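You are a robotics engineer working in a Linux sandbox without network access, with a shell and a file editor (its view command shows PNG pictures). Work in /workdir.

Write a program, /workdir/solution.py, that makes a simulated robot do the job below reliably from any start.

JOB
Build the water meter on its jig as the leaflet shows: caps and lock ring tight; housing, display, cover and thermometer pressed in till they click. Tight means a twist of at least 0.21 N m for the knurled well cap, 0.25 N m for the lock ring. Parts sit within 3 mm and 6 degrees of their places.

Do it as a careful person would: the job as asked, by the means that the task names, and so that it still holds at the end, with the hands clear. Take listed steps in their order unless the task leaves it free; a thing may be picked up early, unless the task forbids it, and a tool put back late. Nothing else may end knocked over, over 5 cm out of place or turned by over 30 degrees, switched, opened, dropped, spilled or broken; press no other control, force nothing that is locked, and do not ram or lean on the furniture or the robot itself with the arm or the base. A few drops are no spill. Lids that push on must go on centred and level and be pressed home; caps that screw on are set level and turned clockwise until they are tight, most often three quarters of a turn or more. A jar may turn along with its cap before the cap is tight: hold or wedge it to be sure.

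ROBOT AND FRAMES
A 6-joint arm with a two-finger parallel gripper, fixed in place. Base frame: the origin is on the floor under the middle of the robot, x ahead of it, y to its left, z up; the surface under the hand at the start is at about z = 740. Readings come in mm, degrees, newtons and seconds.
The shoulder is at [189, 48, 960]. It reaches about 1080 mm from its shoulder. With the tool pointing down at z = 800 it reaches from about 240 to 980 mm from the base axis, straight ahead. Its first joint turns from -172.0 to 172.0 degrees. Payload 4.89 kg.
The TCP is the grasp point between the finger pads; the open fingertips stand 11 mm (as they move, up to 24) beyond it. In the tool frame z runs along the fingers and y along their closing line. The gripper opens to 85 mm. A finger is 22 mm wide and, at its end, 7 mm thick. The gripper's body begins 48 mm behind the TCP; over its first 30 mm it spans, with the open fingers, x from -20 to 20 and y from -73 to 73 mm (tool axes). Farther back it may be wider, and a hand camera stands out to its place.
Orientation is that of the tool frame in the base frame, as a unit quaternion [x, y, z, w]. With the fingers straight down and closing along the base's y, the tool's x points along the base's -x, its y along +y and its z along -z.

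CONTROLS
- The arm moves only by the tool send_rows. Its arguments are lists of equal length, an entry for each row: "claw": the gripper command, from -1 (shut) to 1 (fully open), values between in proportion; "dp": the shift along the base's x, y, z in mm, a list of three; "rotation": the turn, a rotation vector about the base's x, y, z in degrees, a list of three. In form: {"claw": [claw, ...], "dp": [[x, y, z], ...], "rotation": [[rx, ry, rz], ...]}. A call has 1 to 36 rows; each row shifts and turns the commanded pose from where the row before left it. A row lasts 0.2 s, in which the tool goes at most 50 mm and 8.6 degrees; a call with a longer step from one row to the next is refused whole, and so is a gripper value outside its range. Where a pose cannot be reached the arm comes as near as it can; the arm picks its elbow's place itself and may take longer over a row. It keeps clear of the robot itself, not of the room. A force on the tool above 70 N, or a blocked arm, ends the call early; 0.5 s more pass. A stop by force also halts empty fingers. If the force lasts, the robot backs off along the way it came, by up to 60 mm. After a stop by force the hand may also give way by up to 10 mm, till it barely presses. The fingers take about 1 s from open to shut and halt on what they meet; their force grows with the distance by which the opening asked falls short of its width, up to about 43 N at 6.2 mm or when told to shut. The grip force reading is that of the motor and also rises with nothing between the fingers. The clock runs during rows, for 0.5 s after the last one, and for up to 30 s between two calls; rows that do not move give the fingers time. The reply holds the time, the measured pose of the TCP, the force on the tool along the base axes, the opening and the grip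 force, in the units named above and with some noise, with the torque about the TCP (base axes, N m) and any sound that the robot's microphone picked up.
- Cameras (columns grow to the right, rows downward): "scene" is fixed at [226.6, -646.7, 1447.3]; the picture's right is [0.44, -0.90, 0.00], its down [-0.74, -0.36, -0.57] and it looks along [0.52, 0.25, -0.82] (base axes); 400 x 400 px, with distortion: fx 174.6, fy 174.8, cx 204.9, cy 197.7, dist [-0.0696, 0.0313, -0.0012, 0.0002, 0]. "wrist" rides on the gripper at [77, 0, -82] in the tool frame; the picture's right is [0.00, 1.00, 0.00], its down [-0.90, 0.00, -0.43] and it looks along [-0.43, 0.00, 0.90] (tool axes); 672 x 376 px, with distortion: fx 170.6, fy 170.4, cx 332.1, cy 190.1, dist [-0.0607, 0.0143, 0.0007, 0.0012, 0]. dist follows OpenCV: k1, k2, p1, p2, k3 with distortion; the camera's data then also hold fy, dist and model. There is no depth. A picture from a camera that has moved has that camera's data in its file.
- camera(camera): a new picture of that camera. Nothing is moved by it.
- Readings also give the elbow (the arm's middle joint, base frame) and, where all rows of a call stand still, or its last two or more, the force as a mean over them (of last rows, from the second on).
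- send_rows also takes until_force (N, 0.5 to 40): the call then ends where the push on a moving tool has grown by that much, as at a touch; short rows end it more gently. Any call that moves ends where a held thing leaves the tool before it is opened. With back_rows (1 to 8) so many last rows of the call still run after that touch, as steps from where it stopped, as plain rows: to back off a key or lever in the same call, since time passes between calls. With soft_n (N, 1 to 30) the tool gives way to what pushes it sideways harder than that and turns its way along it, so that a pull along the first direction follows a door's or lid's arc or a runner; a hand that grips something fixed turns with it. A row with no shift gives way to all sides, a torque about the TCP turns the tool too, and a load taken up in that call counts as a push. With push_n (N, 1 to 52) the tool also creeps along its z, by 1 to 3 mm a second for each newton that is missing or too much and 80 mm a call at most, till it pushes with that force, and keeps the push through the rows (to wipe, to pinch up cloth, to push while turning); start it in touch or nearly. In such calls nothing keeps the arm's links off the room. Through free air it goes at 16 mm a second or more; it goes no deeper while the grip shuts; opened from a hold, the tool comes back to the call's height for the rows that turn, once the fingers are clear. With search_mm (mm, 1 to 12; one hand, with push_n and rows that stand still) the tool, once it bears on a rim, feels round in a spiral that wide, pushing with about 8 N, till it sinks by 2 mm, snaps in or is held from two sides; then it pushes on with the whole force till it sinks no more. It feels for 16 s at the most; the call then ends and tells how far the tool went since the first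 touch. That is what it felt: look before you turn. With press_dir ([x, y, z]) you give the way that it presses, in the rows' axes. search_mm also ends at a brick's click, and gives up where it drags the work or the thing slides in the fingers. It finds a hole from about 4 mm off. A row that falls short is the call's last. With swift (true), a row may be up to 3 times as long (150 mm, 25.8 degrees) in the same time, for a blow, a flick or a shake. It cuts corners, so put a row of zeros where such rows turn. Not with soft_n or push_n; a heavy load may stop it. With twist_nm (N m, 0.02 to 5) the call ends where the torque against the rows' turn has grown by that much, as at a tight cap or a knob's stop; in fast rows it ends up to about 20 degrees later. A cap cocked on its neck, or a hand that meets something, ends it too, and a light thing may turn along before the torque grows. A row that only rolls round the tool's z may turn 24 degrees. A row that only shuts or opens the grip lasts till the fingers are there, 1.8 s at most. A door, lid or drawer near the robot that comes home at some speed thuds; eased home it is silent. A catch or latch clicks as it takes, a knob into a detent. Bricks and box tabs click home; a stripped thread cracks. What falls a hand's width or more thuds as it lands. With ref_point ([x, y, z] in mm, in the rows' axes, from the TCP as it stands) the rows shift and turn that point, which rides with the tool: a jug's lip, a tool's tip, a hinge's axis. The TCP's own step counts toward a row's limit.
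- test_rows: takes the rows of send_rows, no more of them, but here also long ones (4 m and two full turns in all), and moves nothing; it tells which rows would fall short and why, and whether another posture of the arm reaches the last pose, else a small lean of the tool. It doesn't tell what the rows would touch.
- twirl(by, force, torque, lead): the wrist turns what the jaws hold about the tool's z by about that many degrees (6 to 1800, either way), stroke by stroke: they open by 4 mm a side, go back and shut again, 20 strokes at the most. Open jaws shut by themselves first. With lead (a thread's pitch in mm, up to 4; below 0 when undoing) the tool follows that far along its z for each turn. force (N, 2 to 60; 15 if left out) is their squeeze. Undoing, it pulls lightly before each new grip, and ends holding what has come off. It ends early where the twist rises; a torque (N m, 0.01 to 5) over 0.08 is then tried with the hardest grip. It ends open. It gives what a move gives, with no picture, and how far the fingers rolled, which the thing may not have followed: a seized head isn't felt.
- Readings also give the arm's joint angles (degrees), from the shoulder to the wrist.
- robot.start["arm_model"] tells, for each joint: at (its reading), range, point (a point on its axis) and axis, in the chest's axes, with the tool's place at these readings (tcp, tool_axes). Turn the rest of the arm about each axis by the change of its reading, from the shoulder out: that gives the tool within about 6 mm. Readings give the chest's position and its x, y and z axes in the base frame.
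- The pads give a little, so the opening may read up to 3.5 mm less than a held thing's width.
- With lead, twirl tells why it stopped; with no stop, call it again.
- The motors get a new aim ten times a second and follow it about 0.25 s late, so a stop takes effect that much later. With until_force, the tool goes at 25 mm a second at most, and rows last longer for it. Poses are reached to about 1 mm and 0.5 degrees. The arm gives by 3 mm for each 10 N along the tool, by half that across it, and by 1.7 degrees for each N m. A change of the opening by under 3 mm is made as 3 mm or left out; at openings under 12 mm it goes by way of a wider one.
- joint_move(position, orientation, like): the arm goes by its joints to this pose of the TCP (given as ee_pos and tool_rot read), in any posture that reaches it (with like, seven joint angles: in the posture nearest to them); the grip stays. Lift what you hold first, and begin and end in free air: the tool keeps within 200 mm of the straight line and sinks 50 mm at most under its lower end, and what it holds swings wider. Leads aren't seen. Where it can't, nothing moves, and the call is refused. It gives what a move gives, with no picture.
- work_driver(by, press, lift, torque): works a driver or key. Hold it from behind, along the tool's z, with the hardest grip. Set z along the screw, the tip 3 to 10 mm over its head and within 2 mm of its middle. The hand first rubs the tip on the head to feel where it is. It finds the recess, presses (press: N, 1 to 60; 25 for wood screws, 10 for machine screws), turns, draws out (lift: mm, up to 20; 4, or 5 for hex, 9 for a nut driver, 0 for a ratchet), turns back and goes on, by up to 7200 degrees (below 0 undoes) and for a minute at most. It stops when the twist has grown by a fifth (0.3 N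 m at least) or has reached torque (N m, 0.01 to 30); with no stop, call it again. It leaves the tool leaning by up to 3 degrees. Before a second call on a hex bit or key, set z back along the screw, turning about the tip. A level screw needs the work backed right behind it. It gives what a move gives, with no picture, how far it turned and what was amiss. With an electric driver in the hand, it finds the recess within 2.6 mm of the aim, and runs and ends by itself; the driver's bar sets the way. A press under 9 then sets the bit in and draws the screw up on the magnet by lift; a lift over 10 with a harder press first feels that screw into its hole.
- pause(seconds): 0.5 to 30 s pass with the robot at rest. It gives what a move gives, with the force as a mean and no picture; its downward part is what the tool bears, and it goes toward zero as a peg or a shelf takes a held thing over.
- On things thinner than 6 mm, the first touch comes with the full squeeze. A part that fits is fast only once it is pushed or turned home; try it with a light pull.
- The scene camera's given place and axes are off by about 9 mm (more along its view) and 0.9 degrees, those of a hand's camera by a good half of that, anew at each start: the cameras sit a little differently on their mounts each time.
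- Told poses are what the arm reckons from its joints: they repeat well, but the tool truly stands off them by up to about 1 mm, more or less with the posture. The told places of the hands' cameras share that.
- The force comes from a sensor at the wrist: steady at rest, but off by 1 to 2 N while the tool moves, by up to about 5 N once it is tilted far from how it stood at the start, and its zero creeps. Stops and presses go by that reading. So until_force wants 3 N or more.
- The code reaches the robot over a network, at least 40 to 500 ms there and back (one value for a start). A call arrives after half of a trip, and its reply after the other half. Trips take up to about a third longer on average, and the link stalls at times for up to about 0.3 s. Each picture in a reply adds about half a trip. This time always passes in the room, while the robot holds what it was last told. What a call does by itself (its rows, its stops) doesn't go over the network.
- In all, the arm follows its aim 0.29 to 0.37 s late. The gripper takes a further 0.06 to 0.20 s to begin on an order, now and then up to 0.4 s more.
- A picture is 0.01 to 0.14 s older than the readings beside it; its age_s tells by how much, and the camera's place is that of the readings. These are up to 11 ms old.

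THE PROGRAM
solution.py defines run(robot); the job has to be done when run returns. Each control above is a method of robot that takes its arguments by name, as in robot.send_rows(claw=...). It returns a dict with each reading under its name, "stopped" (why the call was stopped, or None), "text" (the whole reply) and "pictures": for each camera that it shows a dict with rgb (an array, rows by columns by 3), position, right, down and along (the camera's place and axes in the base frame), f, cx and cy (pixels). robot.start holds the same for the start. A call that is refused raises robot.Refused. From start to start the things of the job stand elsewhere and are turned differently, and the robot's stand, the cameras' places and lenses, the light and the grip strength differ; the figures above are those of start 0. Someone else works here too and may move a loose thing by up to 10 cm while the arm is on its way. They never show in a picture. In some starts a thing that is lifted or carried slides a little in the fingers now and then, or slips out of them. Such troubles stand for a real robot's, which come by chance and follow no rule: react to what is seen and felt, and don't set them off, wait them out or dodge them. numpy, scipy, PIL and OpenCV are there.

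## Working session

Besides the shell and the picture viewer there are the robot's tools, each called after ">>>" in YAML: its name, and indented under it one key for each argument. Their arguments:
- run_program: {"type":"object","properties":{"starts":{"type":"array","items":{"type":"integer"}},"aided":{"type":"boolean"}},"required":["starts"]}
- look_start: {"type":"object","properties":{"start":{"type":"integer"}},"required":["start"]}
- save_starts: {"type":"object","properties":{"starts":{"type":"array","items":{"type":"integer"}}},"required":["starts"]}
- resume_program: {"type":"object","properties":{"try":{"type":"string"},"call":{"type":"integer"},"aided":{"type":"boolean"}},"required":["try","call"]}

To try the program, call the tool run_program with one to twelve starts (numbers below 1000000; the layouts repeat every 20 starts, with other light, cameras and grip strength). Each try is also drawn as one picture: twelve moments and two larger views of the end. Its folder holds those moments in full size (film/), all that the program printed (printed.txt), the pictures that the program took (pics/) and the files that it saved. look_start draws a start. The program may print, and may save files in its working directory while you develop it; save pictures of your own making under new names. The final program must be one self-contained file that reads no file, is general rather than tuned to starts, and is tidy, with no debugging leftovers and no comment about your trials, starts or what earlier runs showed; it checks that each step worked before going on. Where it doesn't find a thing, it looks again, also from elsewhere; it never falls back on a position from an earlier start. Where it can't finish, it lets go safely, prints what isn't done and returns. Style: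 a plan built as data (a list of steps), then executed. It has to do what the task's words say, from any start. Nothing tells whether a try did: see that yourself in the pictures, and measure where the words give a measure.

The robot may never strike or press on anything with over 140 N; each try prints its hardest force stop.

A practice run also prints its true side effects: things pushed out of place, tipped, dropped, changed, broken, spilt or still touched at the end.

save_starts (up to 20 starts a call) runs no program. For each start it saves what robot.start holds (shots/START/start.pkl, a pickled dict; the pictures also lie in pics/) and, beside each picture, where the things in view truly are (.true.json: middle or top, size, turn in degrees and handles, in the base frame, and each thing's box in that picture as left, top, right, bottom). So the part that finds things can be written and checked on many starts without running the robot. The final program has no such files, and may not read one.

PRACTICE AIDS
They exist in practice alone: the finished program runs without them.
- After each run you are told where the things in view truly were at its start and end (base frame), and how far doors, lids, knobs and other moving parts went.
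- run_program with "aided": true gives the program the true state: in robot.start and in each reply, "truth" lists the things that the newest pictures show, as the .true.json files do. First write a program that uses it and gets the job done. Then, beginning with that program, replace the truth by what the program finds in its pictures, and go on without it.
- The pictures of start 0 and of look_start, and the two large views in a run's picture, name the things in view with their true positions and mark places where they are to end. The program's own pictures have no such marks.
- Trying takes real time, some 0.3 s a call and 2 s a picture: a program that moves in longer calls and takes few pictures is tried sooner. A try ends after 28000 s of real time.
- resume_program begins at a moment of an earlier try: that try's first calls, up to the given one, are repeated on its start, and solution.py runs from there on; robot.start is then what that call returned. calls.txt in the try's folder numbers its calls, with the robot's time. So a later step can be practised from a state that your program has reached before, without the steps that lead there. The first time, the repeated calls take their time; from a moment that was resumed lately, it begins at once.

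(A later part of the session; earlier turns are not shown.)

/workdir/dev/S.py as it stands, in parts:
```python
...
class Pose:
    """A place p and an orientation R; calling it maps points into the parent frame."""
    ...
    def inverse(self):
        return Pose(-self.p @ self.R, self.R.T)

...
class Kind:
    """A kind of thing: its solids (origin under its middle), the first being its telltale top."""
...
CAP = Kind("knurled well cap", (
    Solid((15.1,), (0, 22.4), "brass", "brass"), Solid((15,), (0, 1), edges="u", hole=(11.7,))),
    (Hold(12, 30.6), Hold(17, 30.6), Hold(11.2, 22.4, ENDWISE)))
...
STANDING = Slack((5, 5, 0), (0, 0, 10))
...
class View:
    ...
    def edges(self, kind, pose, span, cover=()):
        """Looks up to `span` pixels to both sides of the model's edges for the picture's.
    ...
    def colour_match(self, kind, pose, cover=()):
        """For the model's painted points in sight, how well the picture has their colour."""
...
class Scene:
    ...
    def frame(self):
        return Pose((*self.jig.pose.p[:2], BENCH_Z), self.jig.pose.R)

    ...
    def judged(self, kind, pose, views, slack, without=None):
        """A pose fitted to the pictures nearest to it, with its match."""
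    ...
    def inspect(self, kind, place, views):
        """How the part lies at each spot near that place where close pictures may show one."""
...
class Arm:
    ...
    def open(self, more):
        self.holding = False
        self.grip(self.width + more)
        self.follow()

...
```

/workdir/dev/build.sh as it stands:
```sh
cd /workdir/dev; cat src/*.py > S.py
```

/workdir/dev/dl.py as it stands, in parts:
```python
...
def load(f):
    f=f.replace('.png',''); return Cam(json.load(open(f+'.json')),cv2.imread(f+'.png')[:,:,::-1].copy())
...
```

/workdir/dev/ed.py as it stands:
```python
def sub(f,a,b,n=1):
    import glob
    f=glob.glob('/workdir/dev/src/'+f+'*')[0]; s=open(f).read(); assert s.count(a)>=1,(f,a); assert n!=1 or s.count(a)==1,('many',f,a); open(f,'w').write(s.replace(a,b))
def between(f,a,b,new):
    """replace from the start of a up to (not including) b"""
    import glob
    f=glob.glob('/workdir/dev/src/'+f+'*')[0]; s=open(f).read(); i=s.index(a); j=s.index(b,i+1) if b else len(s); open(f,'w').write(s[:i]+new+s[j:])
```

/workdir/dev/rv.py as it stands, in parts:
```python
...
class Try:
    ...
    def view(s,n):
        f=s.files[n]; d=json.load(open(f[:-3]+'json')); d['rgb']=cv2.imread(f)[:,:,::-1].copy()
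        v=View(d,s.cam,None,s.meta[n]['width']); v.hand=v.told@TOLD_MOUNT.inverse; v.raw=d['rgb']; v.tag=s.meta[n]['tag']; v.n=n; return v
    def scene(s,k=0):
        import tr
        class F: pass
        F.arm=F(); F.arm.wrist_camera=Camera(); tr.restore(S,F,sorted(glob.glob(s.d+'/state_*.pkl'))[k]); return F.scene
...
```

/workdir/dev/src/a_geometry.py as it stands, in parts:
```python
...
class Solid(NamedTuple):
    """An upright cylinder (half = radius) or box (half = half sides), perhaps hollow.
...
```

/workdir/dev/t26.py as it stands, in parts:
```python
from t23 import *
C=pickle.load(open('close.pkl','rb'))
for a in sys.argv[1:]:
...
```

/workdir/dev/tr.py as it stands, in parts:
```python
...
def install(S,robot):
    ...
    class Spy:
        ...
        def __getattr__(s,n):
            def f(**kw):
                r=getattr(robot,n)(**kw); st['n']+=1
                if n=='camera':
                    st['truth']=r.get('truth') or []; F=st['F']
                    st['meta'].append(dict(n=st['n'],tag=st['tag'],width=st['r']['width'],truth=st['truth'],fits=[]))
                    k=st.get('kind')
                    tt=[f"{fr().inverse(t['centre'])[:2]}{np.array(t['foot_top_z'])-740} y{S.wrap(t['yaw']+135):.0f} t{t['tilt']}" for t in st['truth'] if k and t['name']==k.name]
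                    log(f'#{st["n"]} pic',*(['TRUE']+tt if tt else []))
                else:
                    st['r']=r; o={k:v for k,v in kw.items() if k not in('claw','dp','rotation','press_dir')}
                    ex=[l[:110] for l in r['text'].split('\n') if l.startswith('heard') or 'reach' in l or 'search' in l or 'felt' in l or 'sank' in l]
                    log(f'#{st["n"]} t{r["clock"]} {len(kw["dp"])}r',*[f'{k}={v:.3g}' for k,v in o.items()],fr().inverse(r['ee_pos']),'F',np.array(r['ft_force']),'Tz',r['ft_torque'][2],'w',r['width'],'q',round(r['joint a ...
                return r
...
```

View /workdir/dev/a.png

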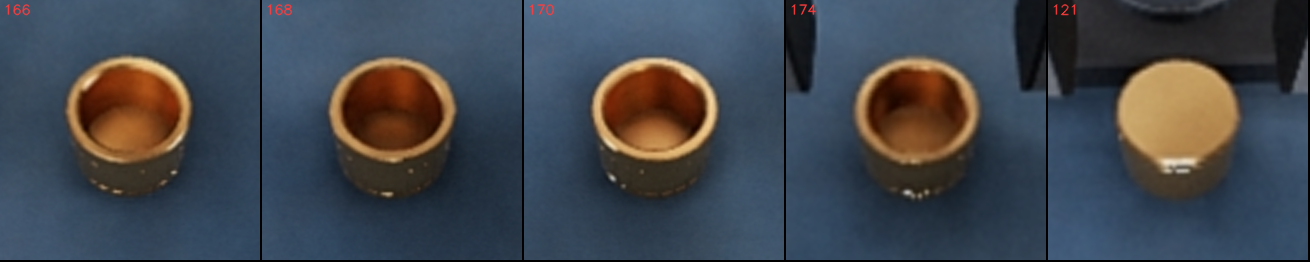

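```bash
cd /workdir/dev; sed -n '/^def outline/,/^def hidden/p' S.py; cat > t35.py <<'EOF'
from rv import *
t=Try(19,154); sc=t.scene(3); sc.parts=[p for p in sc.parts if p.kind is not CAP or p.seated]
for ns,xy in (((166,168,170),(0.2,-141)),((135,138,140),(-42.9,-111.9))):
    V=[t.view(n) for n in ns]; spot=sc.frame@Pose((*xy,0))
    for pose in (spot,spot@CAP.end_for_end):
        f=sc.judged(CAP,pose,V,STANDING); e=[v.edges(CAP,f.pose,1.5) for v in V]; P,_,o,q=map(np.concatenate,zip(*e)); r=np.hypot(*f.pose.inverse(P)[:,:2].T); m=q*np.exp(-.5*(o/.7)**2)
        print(round(f.score,2),f.extent,round(f.weight,2),'col',np.concatenate([v.colour_match(CAP,f.pose) for v in V]).mean().round(2),'bore',(r<13).sum(),m[r<13].mean().round(2) if (r<13).any() else '',o[r<13].mean() if (r<13).any() else '')
    print([(round(f.score,2),round(f.pose.tilt),round(f.weight,2)) for f in sc.inspect(CAP,spot.p,V)])
EOF
python3 t35.py
```

```text
def outline(solids, eye, step):
    """Points on the edges that the eye sees, with the edges' directions."""
    points, ways = [], []
    for solid in solids:
        middle = np.array([*solid.at, 0])
        for key, half, z in (("t", solid.half, solid.z[1]), ("b", solid.half, solid.z[0]),
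                             ("h", solid.hole, solid.z[1]), ("u", solid.hole, solid.z[0])):
            if half and key in solid.edges:
                rim, normals = loop(half, step)
                points.append(rim + middle + Z * z)
                ways.append(normals[:, (1, 0, 2)] * (-1, 1, 0))
        if "s" not in solid.edges:
            continue
        if len(solid.half) == 2:
            feet = np.array(list(product((-1, 1), (-1, 1), (0,)))) * (*solid.half, 0)
        else:
            to_eye = (eye - middle)[:2]
            spread = np.arccos(min(1, solid.half[0] / (np.linalg.norm(to_eye) + 1e-9)))
            a = np.arctan2(to_eye[1], to_eye[0]) + np.array([-spread, spread])
            feet = np.c_[np.cos(a), np.sin(a), 0 * a] * solid.half[0]
        steep = np.linalg.norm(unit(eye - middle)[:2])
        if steep > 0.2:
            for z in spaced(*solid.z, step / steep):
                points.append(feet + middle + Z * z)
                ways.append(np.tile(Z, (len(feet), 1)))
    points, ways = np.vstack(points), np.vstack(ways)
    seen = ~hidden(solids, points, eye)
    return points[seen], ways[seen]


@lru_cache(maxsize=None)
def skin(solids, step):
    """Points on the tops and sides of solids, with their normals and paints."""
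    points, normals, paints = [], [], []
    for solid in solids:
        middle = np.array([*solid.at, 0])
        rim, outward = loop(solid.half, step)
        for z in spaced(*solid.z, step):
            points.append(rim + middle + Z * z)
            normals.append(outward)
            paints += [solid.side] * len(rim)
        inner = solid.hole[0] if solid.hole else 0
        for inset in spaced(0, min(solid.half) - min(solid.hole or (inner,)), step):
            ring = loop(tuple(h - inset for h in solid.half), step)[0]
            points.append(ring + middle + Z * solid.z[1])
            normals.append(np.tile(Z, (len(ring), 1)))
            paints += [solid.top] * len(ring)
    return np.vstack(points), np.vstack(normals), np.array(paints)


def distance(solids, points):
    """How far each point lies outside the solids (negative within)."""
    result = np.full(points.shape[:-1], np.inf)
    for solid in solids:
        xy = points[..., :2] - solid.at
        if len(solid.half) == 1:
            sideways = np.linalg.norm(xy, axis=-1, keepdims=True) - solid.half[0]
        else:
            sideways = np.abs(xy) - solid.half
        upward = np.abs(points[..., 2:] - np.mean(solid.z)) - (solid.z[1] - solid.z[0]) / 2
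        gap = np.concatenate([sideways, upward], -1)
        result = np.minimum(result, np.linalg.norm(np.maximum(gap, 0), axis=-1) + np.minimum(gap.max(-1), 0))
    return result


# ---------------------------------------------------------------- the things

class Hold(NamedTuple):
    """Where the pads can take a part: how high over its foot, and how wide it is there.

    They close along the part's y, unless `turn` turns the hand away from that.
    """
    level: float
    width: float
    turn: tuple = (0, 0, 0)


ALONG_X, ENDWISE = (0, 0, -90), (90, 0, 0)
ON_SIDE, ON_END, UPSIDE_DOWN = (0, 90, 0), (90, 0, 0), (180, 0, 0)


@dataclass(frozen=True)
class Kind:
    """A kind of thing: its solids (origin under its middle), the first being its telltale top."""
    name: str
    solids: tuple
    holds: tuple = ()           # the best first
    period: int = 0             # turn after which its shape is the same; 0 for a round thing
    marks: tuple = ()           # spots on its top that its print leaves brighter than their opposites
    slots: float = 0            # the height of dark slots round its wall, if they alone tell its ends apart
    stand: Solid = None         # what its tray has for it to stand on
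    topples: tuple = (ON_SIDE, UPSIDE_DOWN)     # turns into the other ways in which it can rest
    stands: bool = True         # whether it stays upright on its foot

    @cached_property
    def height(self):
        return max(s.z[1] for s in self.solids)

    @cached_property
    def radius(self):
        return max(np.linalg.norm(s.half) + np.linalg.norm(s.at) for s in self.solids)

    @cached_property
    def bulk(self):
        """Its painted solids, but for the small ones."""
        sizes = {s: np.prod(s.half * 2) ** (1 / len(s.half)) * (s.z[1] - s.z[0]) for s in self.solids if s.side}
        return [solid for solid, size in sizes.items() if size > 0.35 * max(sizes.values())]

    @cached_property
    def yaws(self):
        """The turns in which to look for it."""
        return np.arange(0, self.period or 1, 5)

    @cached_property
    def end_for_end(self):
        return Pose(Z * self.height, turn(UPSIDE_DOWN))

    def points(self, step=1.2):
        return skin(self.solids, step)[0]

    def resting(self, topple):
        """Its pose on level ground after that turn, with its middle over the origin."""
        pose = Pose(R=turn(topple))
        return pose - (*pose(Z * self.height / 2)[:2], pose(self.points())[:, 2].min())


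def both(solid):
    return solid, solid._replace(at=tuple(-np.array(solid.at)))


JIG = Kind("meter body jig", (
    Solid((104.3, 49.5), (0, 13.8), "light", edges="t"),
    Solid((24.3,), (14, 62.3), "brass", "brass", "th", (21,)),
    *both(Solid((11,), (40, 52), edges="h", hole=(8.3,), at=(56, 0))),
    Solid((7.9,), (40, 56.2), edges="th", hole=(3.8,), at=(81, 0)),
    *both(Solid((4.7, 19.7), (14, 44.3), edges="t", at=(33, 0))),
    *both(Solid((13, 13), (14, 42), "brass", "brass", "", at=(56, 0))),
    *both(Solid((35, 12), (18, 40), "brass", edges="", at=(68, 0))),
), period=360)
WHITE_TRAY = Kind("head parts tray", (
    Solid((135, 130), (0, 11), edges="t", hole=(132, 127)),
    Solid((132, 127), (0, 4), "light", edges="")), period=180)
DARK_TRAY = Kind("wet parts tray", (
    Solid((135, 130), (0, 11), edges="t", hole=(132, 127)),
    Solid((132, 127), (0, 4), "dark", edges="")), period=180)
HOLDER = Kind("thermometer holder", (Solid((7,), (0, 13), "grey", "grey", hole=(3.5,)),), topples=())
LEAFLET = Kind("leaflet", (Solid((212, 150), (-3, 0), "light", edges="t", at=(0, 150)),), period=360)
LEAFLET_LEAN = 63

STRAINER = Kind("mesh strainer", (Solid((7.5,), (0, 37.5), "grey", "grey"),),
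                (Hold(32, 14.7), Hold(25, 14.7), Hold(15, 14.7), Hold(19, 37.5, ENDWISE)), topples=(ON_SIDE,))
CARTRIDGE = Kind("non-return cartridge", (
    Solid((7.4,), (26.5, 37.7), "blue", "blue"), Solid((7.4,), (0, 26.5), "", "grey", "bs")), STRAINER.holds)
CAP = Kind("knurled well cap", (
    Solid((15.1,), (0, 22.4), "brass", "brass"), Solid((15,), (0, 1), edges="u", hole=(11.7,))),
    (Hold(12, 30.6), Hold(17, 30.6), Hold(11.2, 22.4, ENDWISE)))
CHAMBER = Kind("measuring chamber", (Solid((19.4,), (0, 38), "light", "grey", "tbshu", (16.3,)),),
               (Hold(34.5, 38.4), Hold(22, 38.4), Hold(19, 38, ENDWISE)), slots=11)
IMPELLER = Kind("impeller", (
    Solid((5.9,), (0, 44.3), "orange", "orange", "ts"), Solid((3.5,), (44.3, 53.5), "orange", "orange", "ts"),
    Solid((15,), (0, 20), edges="")), (Hold(39, 12), Hold(34, 12)), topples=((0, 105, 0),))
SEAL = Kind("bowl seal", (Solid((24.9,), (0, 5), "green", "green", hole=(20,)),), (Hold(5, 49.6),),
            stand=Solid((24,), (-10, 0)), topples=())
MAGNET = Kind("drive magnet", (Solid((9,), (0, 9), "dark", "dark", "tbshu", (4.6,)),),
              (Hold(5.5, 17.2), Hold(4.5, 17.2)), topples=(ON_SIDE,))
BELL = Kind("sealing bell", (
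    Solid((13.3,), (12.5, 30.5), "grey", "grey", "tbs"), Solid((22,), (5, 12.5), "grey", "grey", "ts"),
    Solid((25,), (0, 5), "grey", "grey")),
    (Hold(19, 26.9), Hold(25, 26.9), Hold(2.5, 50)), topples=((0, 111, 0), UPSIDE_DOWN))
LOCK_RING = Kind("lock ring", (
    Solid((29.3,), (0, 24), "brass", "brass", hole=(22.5,)), Solid((29,), (0, 1), edges="u", hole=(26,))),
    (Hold(14, 58.4), Hold(20, 58.4), Hold(12, 24, ENDWISE)))
SHIELD = Kind("shield ring", (Solid((16.7,), (0, 12.3), "grey", "grey", "tbshu", (14.5,)),),
              (Hold(6, 33.4), Hold(10, 33.4)), topples=(ON_SIDE,))
HOUSING = Kind("head housing", (
    Solid((29, 39), (0, 16.2), "blue", "blue", hole=(26.5, 36.5)),
    Solid((26.5, 36.5), (0, 4), edges="h", hole=(17.5,)),
    *both(Solid((9.6,), (4, 15.5), "blue", edges="th", hole=(7.75,), at=(0, 27.5))),
    *both(Solid((3.3,), (4, 31), "", "blue", "s", at=(21.5, 0))),
    *both(Solid((1.8,), (31, 38), edges="", at=(21.5, 0)))),
    (Hold(6, 58, ALONG_X), Hold(12, 58, ALONG_X), Hold(12, 78)), 180, topples=(ON_SIDE, ON_END))
CELL = Kind("lithium cell", (
    Solid((7.15,), (21.8, 23.2), "purple", "purple", "t", (2.6,)), Solid((7.15,), (16.1, 21.8), "", "grey", "bs"),
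    Solid((7.15,), (1, 16.1), "", "purple", "bs"), Solid((2.6,), (0, 25), edges="")),
    (Hold(18.5, 14.3), Hold(21.5, 14.3), Hold(15, 14.3), Hold(9, 14.3), Hold(12, 24.5, ENDWISE)), topples=(ON_SIDE,))
BOARD = Kind("meter circuit board", (
    Solid((25.4, 34), (0, 2), "red", "red", "t"),
    Solid((16, 8.7), (2, 11), "dark", "dark", hole=(13.5, 5.9))),
    (Hold(8.5, 16.8),), 180, stand=Solid((25, 34), (-14, 0)), topples=())
DISPLAY = Kind("display block", (
    Solid((22, 15), (9, 17), "pale", "grey"), Solid((13, 5.5), (0, 9), "", "dark", "b"),
    Solid((18.8, 11), (17, 17.01), edges="t")),
    (Hold(10, 29.9), Hold(14, 29.9), Hold(13, 44, ALONG_X), Hold(10, 44, ALONG_X)),
    180, ((4.4, -1), (4.4, 0), (4.4, 1), (-9.7, 1.3)), topples=((37, 0, 0), ON_END, UPSIDE_DOWN))
COVER = Kind("head cover", (
    Solid((29, 39), (38, 40), "dark", "dark", "thu", (19.7, 12.8)), Solid((19.7, 12.8), (38.5, 39.5), edges=""),
    Solid((29, 39), (0, 38), "", "dark", "bs", (26.5, 36.5))),
    (Hold(18, 58, ALONG_X), Hold(29, 58, ALONG_X), Hold(24, 78)),
    180, ((-12, 26), (-6, 26), (0, 26), (6, 26), (12, 26)), topples=(ON_SIDE, ON_END, UPSIDE_DOWN))
THERMOMETER = Kind("plug-in thermometer", (
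    Solid((7,), (18.8, 37.5), "yellow", "yellow"), Solid((7,), (16, 18.8), "", "dark", "bs"),
    Solid((7,), (12.5, 16), "", "yellow", "bs"), Solid((2.7,), (0, 12.5), "", "grey", "s")),
    (Hold(28, 14), Hold(32, 14), Hold(23, 14), Hold(17, 14), Hold(5, 5.4), Hold(18.75, 37.5, ENDWISE)),
    stands=False)


def tip_depth(width):
    """How far the fingertips stand beyond the TCP; the linkage swings them out as they shut."""
    return 24.5 - 57 + np.sqrt(57 ** 2 - (width / 2 - 5.5) ** 2)


def hand_solids(width):
    """The gripper and its camera in the tool frame, whose z runs along the fingers."""
    tip, gap = tip_depth(width), width / 2
    return (*both(Solid((11, 3.5), (tip - 38, tip), at=(0, gap + 3.5))),
            *both(Solid((11, 7), (tip - 38, tip - 17), at=(0, gap + 7))),
            *both(Solid((19, 15), (tip - 75, tip - 38), at=(0, gap + 14))),
            Solid((20, gap + 31), (-80, -48)),
            Solid((47,), (-230, -70)),
            Solid((25, 50), (-112, -68), at=(77, 0)))


@lru_cache(maxsize=None)
def hand_points(width):
    solids = hand_solids(width)
    tips = [(x, side * (width / 2 + y), tip_depth(width)) for x, side, y in product((-11, 11), (-1, 1), (0, 7))]
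    return np.vstack([tips, skin(solids[:2], 2.5)[0], skin(solids[2:], 6)[0]])


# ---------------------------------------------------------------- pictures

# Colour names as ranges of hue (degrees), saturation and brightness.
PAINTS = {
    "brass": ((15, 60), (0.2, 1), (0.1, 1)), "orange": ((0, 28), (0.55, 1), (0.25, 1)),
    "red": ((-25, 12), (0.3, 1), (0.2, 1)), "yellow": ((35, 68), (0.45, 1), (0.25, 1)),
    "green": ((105, 165), (0.3, 1), (0.15, 1)), "blue": ((215, 242), (0.42, 1), (0.1, 1)),
    "purple": ((250, 332), (0.2, 1), (0.05, 1)), "pale": ((0, 360), (0, 0.3), (0.38, 1)),
    "light": ((0, 360), (0, 0.25), (0.4, 1)), "grey": ((0, 360), (0, 0.33), (0.12, 1)),
    "dark": ((0, 360), (0, 1), (0, 0.4)), "mat": ((190, 230), (0.27, 1), (0.15, 1)),
}


class Slack(NamedTuple):
    """How far a fit may plausibly shift and turn a pose, along its frame's axes."""
    shift: tuple
    turn: tuple
    axes: np.ndarray = np.eye(3)


STANDING = Slack((5, 5, 0), (0, 0, 10))
LOOSE = Slack((5, 5, 3), (15, 15, 15))


class Camera:
    """The correction to a camera's told pose, shared by all its pictures."""

    def __init__(self):
        self.mount = Pose()


class View:
    """One picture, with the hand's pose and opening if the fingers show in it."""

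    def __init__(self, picture, camera, hand=None, width=85):
        axes = np.array([picture["right"], picture["down"], picture["along"]], float).T
        self.told = Pose(picture["position"], Rotation.from_matrix(axes).as_matrix())
        self.focal = np.array([picture["f"], picture.get("fy", picture["f"])])
        self.centre = np.array([picture["cx"], picture["cy"]])
        self.dist = picture.get("dist", np.zeros(5))
        self.camera, self.hand, self.width = camera, hand, width
        self.rgb = cv2.GaussianBlur(np.asarray(picture["rgb"], np.float32) / 255, (0, 0), 0.6)
        self.paints = {}

    @property
    def pose(self):
        return self.told @ self.camera.mount

    def project(self, points):
        q = self.pose.inverse(points)
        xy = q[..., :2] / np.maximum(q[..., 2:], 1e-3)
        x, y = xy[..., 0], xy[..., 1]
        r2 = x * x + y * y
        k1, k2, p1, p2, k3 = self.dist
        radial = 1 + r2 * (k1 + r2 * (k2 + r2 * k3))
        bent = np.stack([x * radial + 2 * p1 * x * y + p2 * (r2 + 2 * x * x),
                         y * radial + 2 * p2 * x * y + p1 * (r2 + 2 * y * y)], -1)
        return np.where(r2[..., None] < 6, bent * self.focal + self.centre, -99)

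    def sample(self, image, pixels, how=cv2.INTER_LINEAR):
        pixels = np.asarray(pixels, np.float32)
        if pixels.ndim == 2:
            return self.sample(image, pixels[:, None], how)[:, 0]
        values = cv2.remap(image, pixels, None, how)
        return values / np.float32(255) if values.dtype == np.uint8 else values

    @cached_property
    def clear(self):
        """A mask of where the picture shows the room: not on the hand, nor along the border."""
        mask = np.zeros(self.rgb.shape[:2], np.uint8)
        mask[3:-3, 3:-3] = 255
        for solid in hand_solids(self.width)[:-2] if self.hand else ():
            pixels = self.project(self.hand(skin((solid,), 4)[0]))
            if (pixels[:, 0] > -99).any():
                hull = cv2.convexHull(pixels[pixels[:, 0] > -99].astype(np.int32))
                cv2.fillPoly(mask, [hull], 0)
                cv2.polylines(mask, [hull], True, 0, 6)
        return mask

    @cached_property
    def grain(self):
        """The usual difference between neighbouring pixels."""
        return 0.004 + np.median(np.linalg.norm(np.diff(self.rgb[:200], axis=1), axis=2))

    def shows(self, points):
< truncated lines 315-1161 >
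...0, 0, 0))


class Step(NamedTuple):
    kind: Kind
    seat: tuple                 # where the part's foot ends, in the jig's frame
    fastening: str = ""         # "screw", "click", or nothing for a part that is just set in
    travel: float = 0           # how far the fastening takes it down from where it first rests
    twist: float = 0            # N m at which it counts as tight
    any_grasp: bool = True      # whether a leaning hand may fit it


class Fitter(Scout):
    """Fetches parts and fits them."""

    def seat(self, step):
        return self.scene.frame @ Pose(step.seat)

    def install(self, step):
        loose = [part for part in self.scene.parts if part.kind is step.kind and not part.seated]
        part, shunned, searches = max(loose, key=lambda part: bool(part.pose)), [], 0
        for _ in range(ATTEMPTS):
            try:
                self.free_hand()
                self.locate(part, step)
                if not self.is_in_seat(part.pose, step, step.travel):
                    self.insert(step, self.fetch(part, step, shunned))
                {"screw": self.screw, "click": self.click, "": self.let_go}[step.fastening](step)
                self.check(part, step)
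                return
            except Trouble as trouble:
                print(f"{step.kind.name}: {trouble}")
                searches += isinstance(trouble, Lost)
                if searches == 2:
                    break
        raise Trouble(f"the {step.kind.name} could not be fitted")

    def is_in_seat(self, pose, step, above=0):
        offset = pose(Z * step.kind.height / 2) - self.seat(step)(Z * step.kind.height / 2)
        return np.hypot(*offset[:2]) < 2.5 and -2.5 < offset[2] < above + 2.2 and pose.tilt < 6

    def sight_in_seat(self, part, step, views):
        return best_of(self.scene.judged(step.kind, self.seat(step) + Z * above, views, SEATED, part)
                       for above in {0, step.travel})

    def locate(self, part, step):
        """Looks for a lost part: in its seat, round its last place, then all over the bench."""
        scene, kind, hunches = self.scene, part.kind, []
        if not part.pose and part.lost_at:
            place = np.r_[part.lost_at[-1][:2], scene.relief().at(part.lost_at[-1], 10) + 10]
            views = self.look_round(place)
            find = self.sight_in_seat(part, step, views)
            if find.score > GOOD and self.is_in_seat(find.pose, step, step.travel):
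                part.pose = find.pose
                return
            hunches = scene.inspect(kind, place, views)
            scene.assign(hunches, GOOD)
            hunches += self.search([kind], views, Pose((*place[:2], BENCH_Z), scene.frame.R), (130, 130))
        if not part.pose:
            self.search_bench([kind], SWEEPS, hunches)
        if not part.pose:
            raise Lost(f"the {kind.name} is nowhere in sight")

    def plan(self, part, step, shunned, done):
        """The next move and its sort: to the seat, or to a free spot from which to take it anew.

        No sort of move that is in `done` is made twice.
        """
        kind, relief = part.kind, self.scene.relief(part)
        goals = {"seat": twins(kind, self.seat(step)), **parking_poses(kind, self.scene.frame, relief)}
        best, least = None, np.inf
        for shallow, way in product((False, True), goals):
            extra = DETOURS[way] + SHALLOW_COST * shallow
            if (shallow, way) not in done:
                options = grasps(kind, shallow, way == "seat" and not step.any_grasp)
                move = best_move(options, twins(kind, part.pose), goals[way], relief, least - extra, shunned)
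                if move.grasp:
                    best, least = (move, (shallow, way)), move.cost + extra
        if not best:
            part.lose()
            raise Trouble("there is no room to take it")
        return best

    def fetch(self, part, step, shunned):
        """Takes the part in a grasp that suits its seat. Gives the move that is planned for it."""
        done = []
        for _ in range(8):
            move, (shallow, way) = self.plan(part, step, shunned, done)
            try:
                taken = self.pick(part, move, shunned)
            except OutOfReach:
                shunned.append(move.pick.hand.R)
                raise
            if taken and way == "seat":
                return move
            if taken:
                self.park(move.place)
                done += [(False, way), (shallow, way)]
        raise Trouble("no grasp suits its seat")

    def pick(self, part, move, shunned):
        """Takes a last look at the part and grips it. Tells if it did, or the plan needs renewing."""
        arm, kind, hand, expected = self.arm, part.kind, move.pick.hand, part.pose
        up = unit(Z - hand.R[2, 1] * hand.R[:, 1])
        depth = expected(kind.points())[:, 2].max() - hand(hand_points(move.pick.opening))[:, 2].min()
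        self.travel(hand + up * (depth + 18), move.pick.opening)
        slack = STANDING if expected.tilt < 1 else Slack((2, 2, 0.5), (1, 1, 4))
        find = self.scene.judged(kind, expected, [arm.look()], slack, part)
        if find.score < FAIR / min(2, 1 + part.losses_near(find.middle)):
            part.lose()
            raise Trouble("it is not where it was")
        part.pose, change = find.pose, find.pose @ expected.inverse
        if np.linalg.norm(change(hand.p) - hand.p) > 3 or np.linalg.norm(turn_of(change.R)) > 8:
            return False
        hand = change @ hand
        arm.move(hand + up * (depth + 3))
        arm.feel(hand.p - arm.aim.p - Z * (1.5 if expected.tilt > 45 else 0), 5, 4)
        reached = arm.pose.p[2] - hand.p[2] < 1.8
        if reached:
            arm.grip(max(0, move.grasp.width - GENTLE))
        if not reached or abs(arm.width - move.grasp.width) > 2.5:
            arm.grip(move.pick.opening)
            arm.move(hand + up * (depth + 18))
            shunned.append(hand.R)
            part.lose()
            raise Trouble("the fingers did not close on it" if reached else "something is in the fingers' way")
        self.load, part.pose, arm.holding = part, None, True
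        self.held = move.grasp.held + (hand.p - arm.pose.p) @ hand.R * (1, 0, 1)
        return True

    def lower(self, goal):
        """Brings the load over its goal and feels it down. Tells whether it came to rest."""
        kind = self.load.kind
        below = self.scene.relief().at(level_grid(Pose(goal.p), (kind.radius + 3,) * 2, 2), 1).max()
        lift = max(0, below - goal(kind.points())[:, 2].min()) + 10
        self.travel(goal @ self.held.inverse + Z * lift)
        return self.arm.feel(-Z * (lift + 5), step=3)

    def allow_for_slide(self, slide):
        """Looks whether the load has slid that far down in the fingers, and notes it if so."""
        view, kind = self.arm.look(), self.load.kind
        cover = [(hand_solids(view.width)[:-2], view.hand), *self.scene.cover(view.hand(self.held.p))]
        poses = [view.hand @ self.held - Z * down for down in (0, slide)]
        firm, slid = (match(kind, fit(kind, pose, [view], IN_HAND, (1.5, 1), cover), [view], cover) for pose in poses)
        if slid > max(firm + 0.05, FAIR):
            self.held = view.hand.inverse @ poses[1]

    def load_height(self, goal):
        return (self.arm.pose @ self.held).p[2] - goal.p[2]

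    def insert(self, step, move):
        """Sets the load into its seat, feeling for the way in if it catches on a rim."""
        arm, goal = self.arm, move.place.hand @ move.grasp.held
        self.leeway = move.place.opening - move.grasp.width
        arm.clicked = False
        if not self.lower(goal):
            raise Trouble("nothing was felt where it should rest")
        for force, options in ((6, {"soft_n": 1}), (8, {"search_mm": 4}), (6, {"soft_n": 1}), (0, None)):
            if 1.5 < self.load_height(goal) - step.travel < 15:
                self.allow_for_slide(self.load_height(goal) - step.travel)
            if force and self.load_height(goal) > step.travel + 1.5:
                arm.push(force, 12, **options)
        if self.load_height(goal) > step.travel + 2.2:
            raise Trouble("it does not go in")

    def park(self, stance):
        """Sets the load down on the bench and looks how it has come to lie."""
        part, self.leeway = self.load, 14
        self.lower(stance.hand @ self.held)
        self.let_go()
        place = part.middle
        part.lose()
        self.scene.assign(self.scene.inspect(part.kind, place, self.look_round(place)), FAIR)
        if not part.pose:
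            raise Trouble("it did not stay where it was set down")

    def let_go(self, step=None):
        arm = self.arm
        if self.load:
            if arm.reading["ft_force"][2] - arm.idle_force > 4:
                arm.push(2)
            self.load.pose, self.load = arm.pose @ self.held, None
            arm.open(self.leeway)

    def free_hand(self):
        """After a failure: parks a part that is still held, or notes where it was lost."""
        part, arm = self.load, self.arm
        if part and arm.holding and arm.width > arm.opening + 2.5:
            relief = self.scene.relief()
            for goals in parking_poses(part.kind, self.scene.frame, relief).values():
                stance = best_stance(Grasp(0, self.held, round(arm.width)), goals, relief)
                if stance.hand:
                    return self.park(stance)
            raise Trouble("there is no room to set it down")
        if part:
            part.pose, self.load = arm.pose @ self.held, None
            part.lose()

    def screw(self, step):
        """Turns a cap or ring clockwise, stroke by stroke, until it is tight."""
        arm, seat, hold = self.arm, self.seat(step), step.kind.holds[0]
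        hand = seat + Z * (step.travel + hold.level + 1 - BITE + tip_depth(hold.width))
        hand.R = pointing(Posture(Pose(hand.p, FINGERS_DOWN)).swing + STROKE)
        holding, free = bool(self.load), step.travel / LEAD - 70
        if holding:
            arm.grip(0)
            arm.push(5, soft_n=1)
            self.load.pose, self.load = seat + Z * step.travel, None
        else:
            free = 0
            self.travel(hand, hold.width + 9)
        for stroke in range(8):
            if stroke or not holding:
                arm.move(hand)
                arm.grip(0)
            try:
                start, roll, room = arm.aim, arm.roll, STROKE + 5 - arm.roll
                fast = np.arange(0, max(1, min(free, room)), 15)
                angles = np.r_[fast[1:], np.arange(fast[-1] + 2, room, 2) if free < room else []]
                stopped = arm.send([start.turned(-Z * angle, seat.p) - Z * angle * LEAD for angle in angles],
                                   twist_nm=1.3 * step.twist)
                free -= arm.roll - roll
                if stopped and self.tighten(step, seat):
                    return
            finally:
                arm.open(9)
        raise Trouble("it does not get tight")

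    def tighten(self, step, seat):
        """Turns on in small steps. Tells whether it bore well over the twist that is asked for."""
        arm, twists = self.arm, [0]
        while len(twists) < 16 and np.mean(twists[-2:]) < 2 * step.twist and arm.roll < 170:
            arm.send([arm.aim.turned(-Z * 40 / step.kind.radius, seat.p)] * 3)
            twists.append(arm.reading["ft_torque"][2])
        return np.convolve(twists, (0.5, 0.5)).max() > 1.5 * step.twist

    def click(self, step):
        """Presses a part home: while holding it, and if that is not enough, from above."""
        arm, top = self.arm, step.kind.solids[0]
        if self.load:
            arm.grip(0)
            self.press((14, 22, 28, 34))
            self.let_go()
        if not arm.clicked:
            opening = 2 * top.half[-1] - 8
            hand = Pose(self.seat(step)(Z * (top.z[1] + tip_depth(opening))), self.scene.frame.R @ pointing(180))
            self.travel(hand + Z * (step.travel + 10), opening)
            arm.feel(-Z * (step.travel + 14))
            self.press((25, 35, 45, 52))
            arm.push(2)
        if not arm.clicked:
            print(f"{step.kind.name}: no click was heard")

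    def press(self, forces):
        for force in forces:
            if not self.arm.clicked:
                self.arm.push(force)

    def check(self, part, step):
        """Looks whether the part sits in its place; if it doesn't seem to, again from three sides."""
        self.arm.move(self.arm.aim + Z * 45)
        find = self.sight_in_seat(part, step, [self.arm.look()])
        if find.score < FAIR or not self.is_in_seat(find.pose, step):
            find = self.sight_in_seat(part, step, self.look_round(part.middle))
        if find.score < FAIR / 2:
            part.lose()
            raise Trouble("it is not in its seat")
        part.pose = find.pose
        if not self.is_in_seat(find.pose, step):
            raise Trouble("it does not sit right")
        part.pose, part.seated = self.seat(step), True

    def stand_clear(self):
        self.free_hand()
        R = self.scene.frame.R @ pointing(90)
        self.travel(Pose(self.scene.frame((0, -200, 260)), R), 85)


# ---------------------------------------------------------------- the job

PLAN = [
    Step(STRAINER, (-56, 0, 26.3)),
    Step(CARTRIDGE, (56, 0, 26.3)),
    Step(CAP, (-56, 0, 45), "screw", 6, twist=0.21, any_grasp=False),
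    Step(CAP, (56, 0, 45), "screw", 6, twist=0.21, any_grasp=False),
    Step(CHAMBER, (0, 0, 34)),
    Step(IMPELLER, (0, 0, 39.1)),
    Step(SEAL, (0, 0, 62.4), any_grasp=False),
    Step(MAGNET, (0, 0, 84.4)),
    Step(BELL, (0, 0, 67.3)),
    Step(LOCK_RING, (0, 0, 54), "screw", 6, twist=0.25, any_grasp=False),
    Step(SHIELD, (0, 0, 80.2)),
    Step(HOUSING, (0, 0, 80.2), "click", 1.2, any_grasp=False),
    Step(CELL, (0, 27.2, 84.2)),
    Step(CELL, (0, -27.2, 84.2)),
    Step(BOARD, (0, 0, 111.4), any_grasp=False),
    Step(DISPLAY, (0, 0, 113.6), "click", 7.5, any_grasp=False),
    Step(THERMOMETER, (81.2, 0, 44.5), "click", 1.3),
    Step(COVER, (0, 0, 96.3), "click", 1.4, any_grasp=False),
]


def run(robot):
    fitter, to_do = Fitter(robot), list(PLAN)
    try:
        fitter.take_bearings([step.kind for step in PLAN])
        while to_do:
            fitter.install(to_do[0])
            to_do.pop(0)
    except Trouble as trouble:
        print(f"Stopped: {trouble}.")
    try:
        if fitter.scene:
            fitter.stand_clear()
    except Trouble as trouble:
        print(f"While standing clear: {trouble}.")
    print("Not done: " + ", ".join(step.kind.name for step in to_do) if to_do else "The water meter is built.")
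0.66 310 4.48 col 0.99 bore 0  
0.51 467 3.96 col 0.97 bore 147 0.23 -0.9501022091507595
[(np.float64(0.66), 0, np.float64(4.49))]
0.63 316 4.32 col 0.99 bore 0  
0.49 471 3.84 col 0.98 bore 147 0.22 -1.24029583994474
[(np.float64(0.63), 0, np.float64(4.32))]
```

```bash
cd /workdir/dev; cat > t35.py <<'EOF'
from rv import *
import pickle
C=[(19,154,(166,168,170),(0.2,-141,0)),(19,154,(135,138,140),(-42.9,-111.9,0)),(19,154,(174,),(0.2,-141,0)),(19,154,(121,),(-263.6,-186.8,0))]
for c in pickle.load(open('close.pkl','rb')):
    if c[3]['name']==CAP.name and c[3]['tilt'] in(0,180,179): t=Try(c[0],c[1]); p=t.scene().frame.inverse(np.array(c[3]['centre'])); C.append((c[0],c[1],c[2],(*p[:2],c[3]['foot_top_z'][0]-740,c[3]['tilt'])))
R=np.arange(10.5,13.6,.3); print(R.round(1))
for r_,s,ns,xy in C:
    t=Try(r_,s); sc=t.scene(); sc.parts=[]; V=[t.view(n) for n in ns]; spot=sc.frame@Pose(xy[:3])
    pose=sc.judged(CAP,spot,V,STANDING).pose; out=[]
    for r in R:
        k=Kind('x',(Solid((r,),(22,22.4),edges='t'),)); P,_,o,q=map(np.concatenate,zip(*[v.edges(k,pose,1.5) for v in V])); out.append(np.mean(q*np.exp(-.5*(o/.7)**2)))
    print(s,xy[3:],np.round(out,2))
EOF
python3 t35.py 2>&1 | cut -c1-150; grep -a "pic TRUE\|!!\|assign>.* cap\|plan" ../runs/019_start149/trace.txt | cut -c1-130 | sed -n '12,75p' | uniq -f1
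```

```text
[10.5 10.8 11.1 11.4 11.7 12.  12.3 12.6 12.9 13.2 13.5]
154 () [0.1 0.1 0.1 0.2 0.2 0.3 0.5 0.6 0.7 0.6 0.4]
154 () [0.1 0.1 0.1 0.1 0.2 0.3 0.5 0.7 0.8 0.6 0.4]
154 () [0.1 0.1 0.1 0.1 0.3 0.4 0.6 0.8 0.8 0.7 0.5]
154 () [0.  0.  0.  0.  0.1 0.1 0.1 0.2 0.1 0.2 0.1]
100 (180,) [0.1 0.1 0.1 0.2 0.2 0.3 0.5 0.6 0.7 0.7 0.4]
100 (180,) [0.1 0.1 0.1 0.1 0.2 0.3 0.5 0.7 0.7 0.6 0.4]
109 (0,) [0.  0.  0.  0.  0.  0.  0.  0.  0.  0.  0.1]
113 (0,) [0.  0.  0.  0.  0.  0.  0.  0.1 0.1 0.1 0.1]
119 (0,) [0.  0.  0.  0.  0.  0.  0.  0.  0.1 0.1 0.1]
128 (0,) [0.  0.  0.  0.  0.  0.  0.  0.  0.1 0.1 0.1]
139 (0,) [0.  0.  0.  0.  0.  0.  0.  0.  0.  0.  0.1]
211 (180,) [0.1 0.1 0.1 0.2 0.3 0.4 0.6 0.7 0.7 0.5 0.3]
   #80 pic TRUE [-382.5    7.8][ 4. 26.] y-151 t0 [   0.7 -140.8][ 0. 23.] y-65 t0
  assign>0.22 cap:0.67
 plan -> c0.2 g0.0 w30.6 [lean0 yaw0 +14]->[lean0 yaw60 +14] False seat
  #84 pic TRUE [-382.5    7.8][ 4. 26.] y-151 t0 [   0.7 -140.8][ 0. 23.] y-65 t0
  #148 pic TRUE [-382.5    7.8][ 4. 26.] y-151 t0 [-55.1  -0.1][45. 68.] y-29 t0
 plan -> c1.5 g0.8 w30.6 [lean15 yaw30 +14]->[lean15 yaw0 +14] False standing
  #151 pic TRUE [-382.5    7.8][ 4. 26.] y-151 t0 [-55.1  -0.1][45. 68.] y-29 t0
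   #162 pic TRUE [  -3.6 -133.8][ 0. 23.] y157 t0 [-55.1  -0.1][45. 68.] y-29 t0
  assign>0.22 cap:0.66
 plan -> c0.5 g0.0 w30.6 [lean0 yaw0 +14]->[lean0 yaw75 +14] False seat
  #170 pic TRUE [  -3.6 -133.8][ 0. 23.] y157 t0 [-55.1  -0.1][45. 68.] y-29 t0
   !! it slipped out of the fingers
  #177 pic TRUE [ 65.7 -75.8][ 0. 22.] y38 t180 [-55.1  -0.1][45. 68.] y-29 t0
 assign>0.38 cap:0.54
 plan -> c17.9 g8.3 w30.6 [lean60 yaw-150 +14]->[lean30 yaw70 +14] False lying
  #185 pic TRUE [ 65.7 -75.8][ 0. 22.] y38 t180 [-55.1  -0.1][45. 68.] y-29 t0
  !! it is not where it was
  #188 pic TRUE [ 65.7 -75.8][ 0. 22.] y38 t180 [-55.1  -0.1][45. 68.] y-29 t0
 assign>0.38 cap:0.63
 plan -> c0.5 g0.0 w30.6 [lean0 yaw0 +14]->[lean0 yaw75 +14] False seat
  #196 pic TRUE [ 65.7 -75.8][ 0. 22.] y38 t180 [-55.1  -0.1][45. 68.] y-29 t0
   #204 pic TRUE [56.6 -0.1][64. 86.] y113 t180 [-55.1  -0.1][45. 68.] y-29 t0
   #208 pic TRUE [56.6 -0.1][63. 87.] y119 t179 [-55.1  -0.1][45. 68.] y-29 t0
   #210 pic TRUE [56.6 -0.1][63. 86.] y119 t179 [-55.1  -0.1][45. 68.] y-29 t0
  !! it does not go in
   #218 pic TRUE [  -0.7 -140.8][ 0. 22.] y45 t180 [-55.1  -0.1][45. 68.] y-29 t0
  assign>0.22 cap:0.60
 plan -> c0.5 g0.0 w30.6 [lean0 yaw0 +14]->[lean0 yaw75 +14] False seat
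  #226 pic TRUE [  -0.7 -140.8][ 0. 22.] y45 t180 [-55.1  -0.1][45. 68.] y-29 t0
   #234 pic TRUE [56.6 -0.1][64. 86.] y121 t180 [-55.1  -0.1][45. 68.] y-29 t0
   #236 pic TRUE [55.9  0.6][64. 86.] y121 t180 [-55.1  -0.1][45. 68.] y-29 t0
   #238 pic TRUE [57.3 -3.7][63. 87.] y120 t179 [-55.1  -0.1][45. 68.] y-29 t0
  !! it does not go in
   #248 pic TRUE [  -0.  -141.5][ 0. 22.] y45 t180 [-55.1  -0.1][45. 68.] y-29 t0
  assign>0.22 cap:0.63
 plan -> c0.5 g0.0 w30.6 [lean0 yaw0 +14]->[lean0 yaw75 +14] False seat
  #256 pic TRUE [  -0.  -141.5][ 0. 22.] y45 t180 [-55.1  -0.1][45. 68.] y-29 t0
   #264 pic TRUE [55.9  0.6][64. 86.] y120 t180 [-55.1  -0.1][45. 68.] y-29 t0
   #268 pic TRUE [55.9  0.6][63. 87.] y119 t179 [-55.1  -0.1][45. 68.] y-29 t0
   #270 pic TRUE [55.9  0.6][63. 86.] y120 t179 [-55.1  -0.1][45. 68.] y-29 t0
  !! it does not go in
   !! it slipped out of the fingers
  #276 pic TRUE [  14.1 -202.4][ 0. 23.] y-10 t0 [-55.1  -0.1][45. 68.] y-29 t0
  assign>0.50 cap:0.70
 plan -> c0.5 g0.0 w30.6 [lean0 yaw-0 +14]->[lean0 yaw75 +14] False seat
  #290 pic TRUE [  14.1 -202.4][ 0. 23.] y-10 t0 [-55.1  -0.1][45. 68.] y-29 t0
```

```bash
cd /workdir/dev; python3 - <<'EOF'
from ed import *
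sub('b_','edges="u", hole=(11.7,)','edges="u", hole=(12.85,)')
EOF
sh build.sh; f() { awk "/== $2/{c++} c==${4:-1}" ../runs/019_start$1/trace.txt | cut -c1-160 | grep -v "^ *#[0-9]* t.* [0-9]*r \[.*w 8[45]" | head -$3; }; f 157 meter 52 | tail -n +9; echo; f 156 display 62 | grep -v "r \[" | tail -n +6
```

```text
  #429 t1197.0 3r until_force=5 [ 365.8 -111.7   43.1] F [0.7 1.4 0.5] Tz 0.04 w 31.2 q 41 
  #430 t1199.1 3r [ 365.8 -111.7   43.3] F [0.5 1.2 0.4] Tz 0.05 w 16.8 q 41 
 insert
  lower
   #431 t1200.7 3r [ 366.4 -112.6   90.4] F [ 0.6  0.9 -0.2] Tz 0.02 w 16.8 q 41 
   #432 t1205.4 24r [ 67.1 -20.6 161.1] F [0.3 1.3 0. ] Tz 0.0 w 12.3 q -64 STOP row 19: the held thing left the tool; the commanded
   !! it slipped out of the fingers
 look_round
  #434 pic TRUE [ 92.8 -75. ][ 0. 25.] y100 t17
  #436 pic TRUE [ 92.8 -75. ][ 0. 25.] y100 t17
  #438 pic TRUE [ 92.8 -75. ][ 0. 25.] y100 t17
 sight_in_seat -> <meter circuit board 0.01 [  0.1   0.2 111.2] y-0 t0.5>
 assign>0.38
     <meter circuit board 0.11 [ 93.9 -65.4  14. ] y107 t0.0>
     <meter circuit board 0.06 [ 80.1 -41.4  13.8] y1 t0.0>
 search
  look_round
   #440 pic TRUE [ 92.8 -75. ][ 0. 25.] y100 t17
   #442 pic TRUE [ 92.8 -75. ][ 0. 25.] y100 t17
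   #445 pic TRUE [ 92.8 -75. ][ 0. 25.] y100 t17
  assign>0.50
      <meter circuit board 0.28 [ 94.1 -73.2   9.1] y100 t5.5>
      <meter circuit board 0.04 [ 102.8 -113.9    0. ] y104 t0.0>
  look_round
   #447 pic TRUE [ 92.8 -75. ][ 0. 25.] y100 t17
   #449 pic TRUE [ 92.8 -75. ][ 0. 25.] y100 t17
   #451 pic TRUE [ 92.8 -75. ][ 0. 25.] y100 t17
  assign>0.50
      <meter circuit board 0.28 [ 93.6 -72.9   2.8] y100 t5.6>
      <meter circuit board 0.28 [ 94.1 -73.2   9.1] y100 t5.5>
      <meter circuit board 0.09 [ 67.8 -76.7  14. ] y92 t0.0>
  look_round
   #453 pic TRUE [ 92.8 -75. ][ 0. 25.] y100 t17
   #455 pic TRUE [ 92.8 -75. ][ 0. 25.] y100 t17
   #457 pic TRUE [ 92.8 -75. ][ 0. 25.] y100 t17
  assign>0.50
      <meter circuit board 0.28 [ 93.6 -72.9   2.8] y100 t5.6>
      <meter circuit board 0.28 [ 94.1 -73.2   9.1] y100 t5.5>
      <meter circuit board 0.22 [ 94.9 -74.9  14. ] y100 t0.0>
  assign>0.38
      <meter circuit board 0.28 [ 93.6 -72.9   2.8] y100 t5.6>
      <meter circuit board 0.28 [ 94.1 -73.2   9.1] y100 t5.5>
      <meter circuit board 0.22 [ 94.9 -74.9  14. ] y100 t0.0>
 search_bench

  #343 t829.8 3r until_force=5 [ 274.9 -165.6   37. ] F [0.3 0.8 0.5] Tz -0.04 w 44.1 q -93 
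 insert
  lower
   #348 t841.8 8r until_force=4 [  0.4   0.2 155.5] F [0.3 0.1 1.4] Tz -0.05 w 30.0 q 87 STOP row 6: the force on the tool changed by as much as 
  height 8.7
 click
  #350 t846.2 8r push_n=13.5 [  0.4   0.4 155.4] F [-1.6  2.  13.1] Tz -0.02 w 30.0 q 87 
  #351 t848.7 8r push_n=21.5 [  0.5   0.7 155.3] F [-2.4  3.1 21.3] Tz -0.01 w 30.0 q 87 
  #352 t851.3 8r push_n=27.5 [  1.1   0.8 154.2] F [-3.5  2.7 27.1] Tz -0.01 w 30.0 q 87 
  #353 t853.8 8r push_n=33.5 [  1.5   1.2 149.2] F [-5.2  1.7 27.8] Tz 0.07 w 30.0 q 86  heard: pop
  #354 t856.4 8r push_n=1.5 [  1.  -0. 149.] F [ 0.5 -0.1  1.2] Tz -0.02 w 30.0 q 87  heard: snap
 check
  #357 pic TRUE [-0.2 -0.8][113. 141.] y0 t16
  sight_in_seat -> <display block 0.45 [  0.2  -0.1 119.3] y-0 t0.9>
  look_round
   #359 pic TRUE [-0.2 -0.8][113. 141.] y0 t16
   #361 pic TRUE [-0.2 -0.8][113. 141.] y0 t16
   #363 pic TRUE [-0.2 -0.8][113. 141.] y0 t16
  sight_in_seat -> <display block 0.41 [ -0.6  -0.7 122.2] y-1 t3.4>
  !! it does not sit right
 click
 check
  #365 pic TRUE [-0.2 -0.8][113. 141.] y0 t16
  sight_in_seat -> <display block 0.53 [  0.9  -0.4 123.8] y-1 t3.1>
  look_round
   #367 pic TRUE [-0.2 -0.8][113. 141.] y0 t16
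   #369 pic TRUE [-0.2 -0.8][113. 141.] y0 t16
   #371 pic TRUE [-0.2 -0.8][113. 141.] y0 t16
  sight_in_seat -> <display block 0.45 [ -1.1  -0.6 121.9] y-1 t6.6>
  !! it does not sit right
 plan -> c2.4 g0.0 w29.9 [lean7 yaw-91 +14]->[lean0 yaw-90 +10] False seat
 pick
  #373 pic TRUE [-0.2 -0.8][113. 141.] y0 t16
  hover <display block 0.50 [ -2.5  -0.2 121.1] y-0 t9.6> moved [ 1.3  0.7 -0.8] print -0.002
  #375 t902.6 5r until_force=5 [  2.2  -0.7 150.3] F [ 0.5 -0.1 -0.5] Tz -0.03 w 43.5 q 83 
 insert
  lower
   #380 t910.8 8r until_force=4 [  0.2   0.7 153.9] F [0.8 0.3 0. ] Tz -0.02 w 30.0 q 86 STOP row 5: the force on the tool changed by as much as 
  height 10.4
  allow_for_slide
   #381 pic TRUE [ 1.9 -0.1][119. 141.] y0 t6
```

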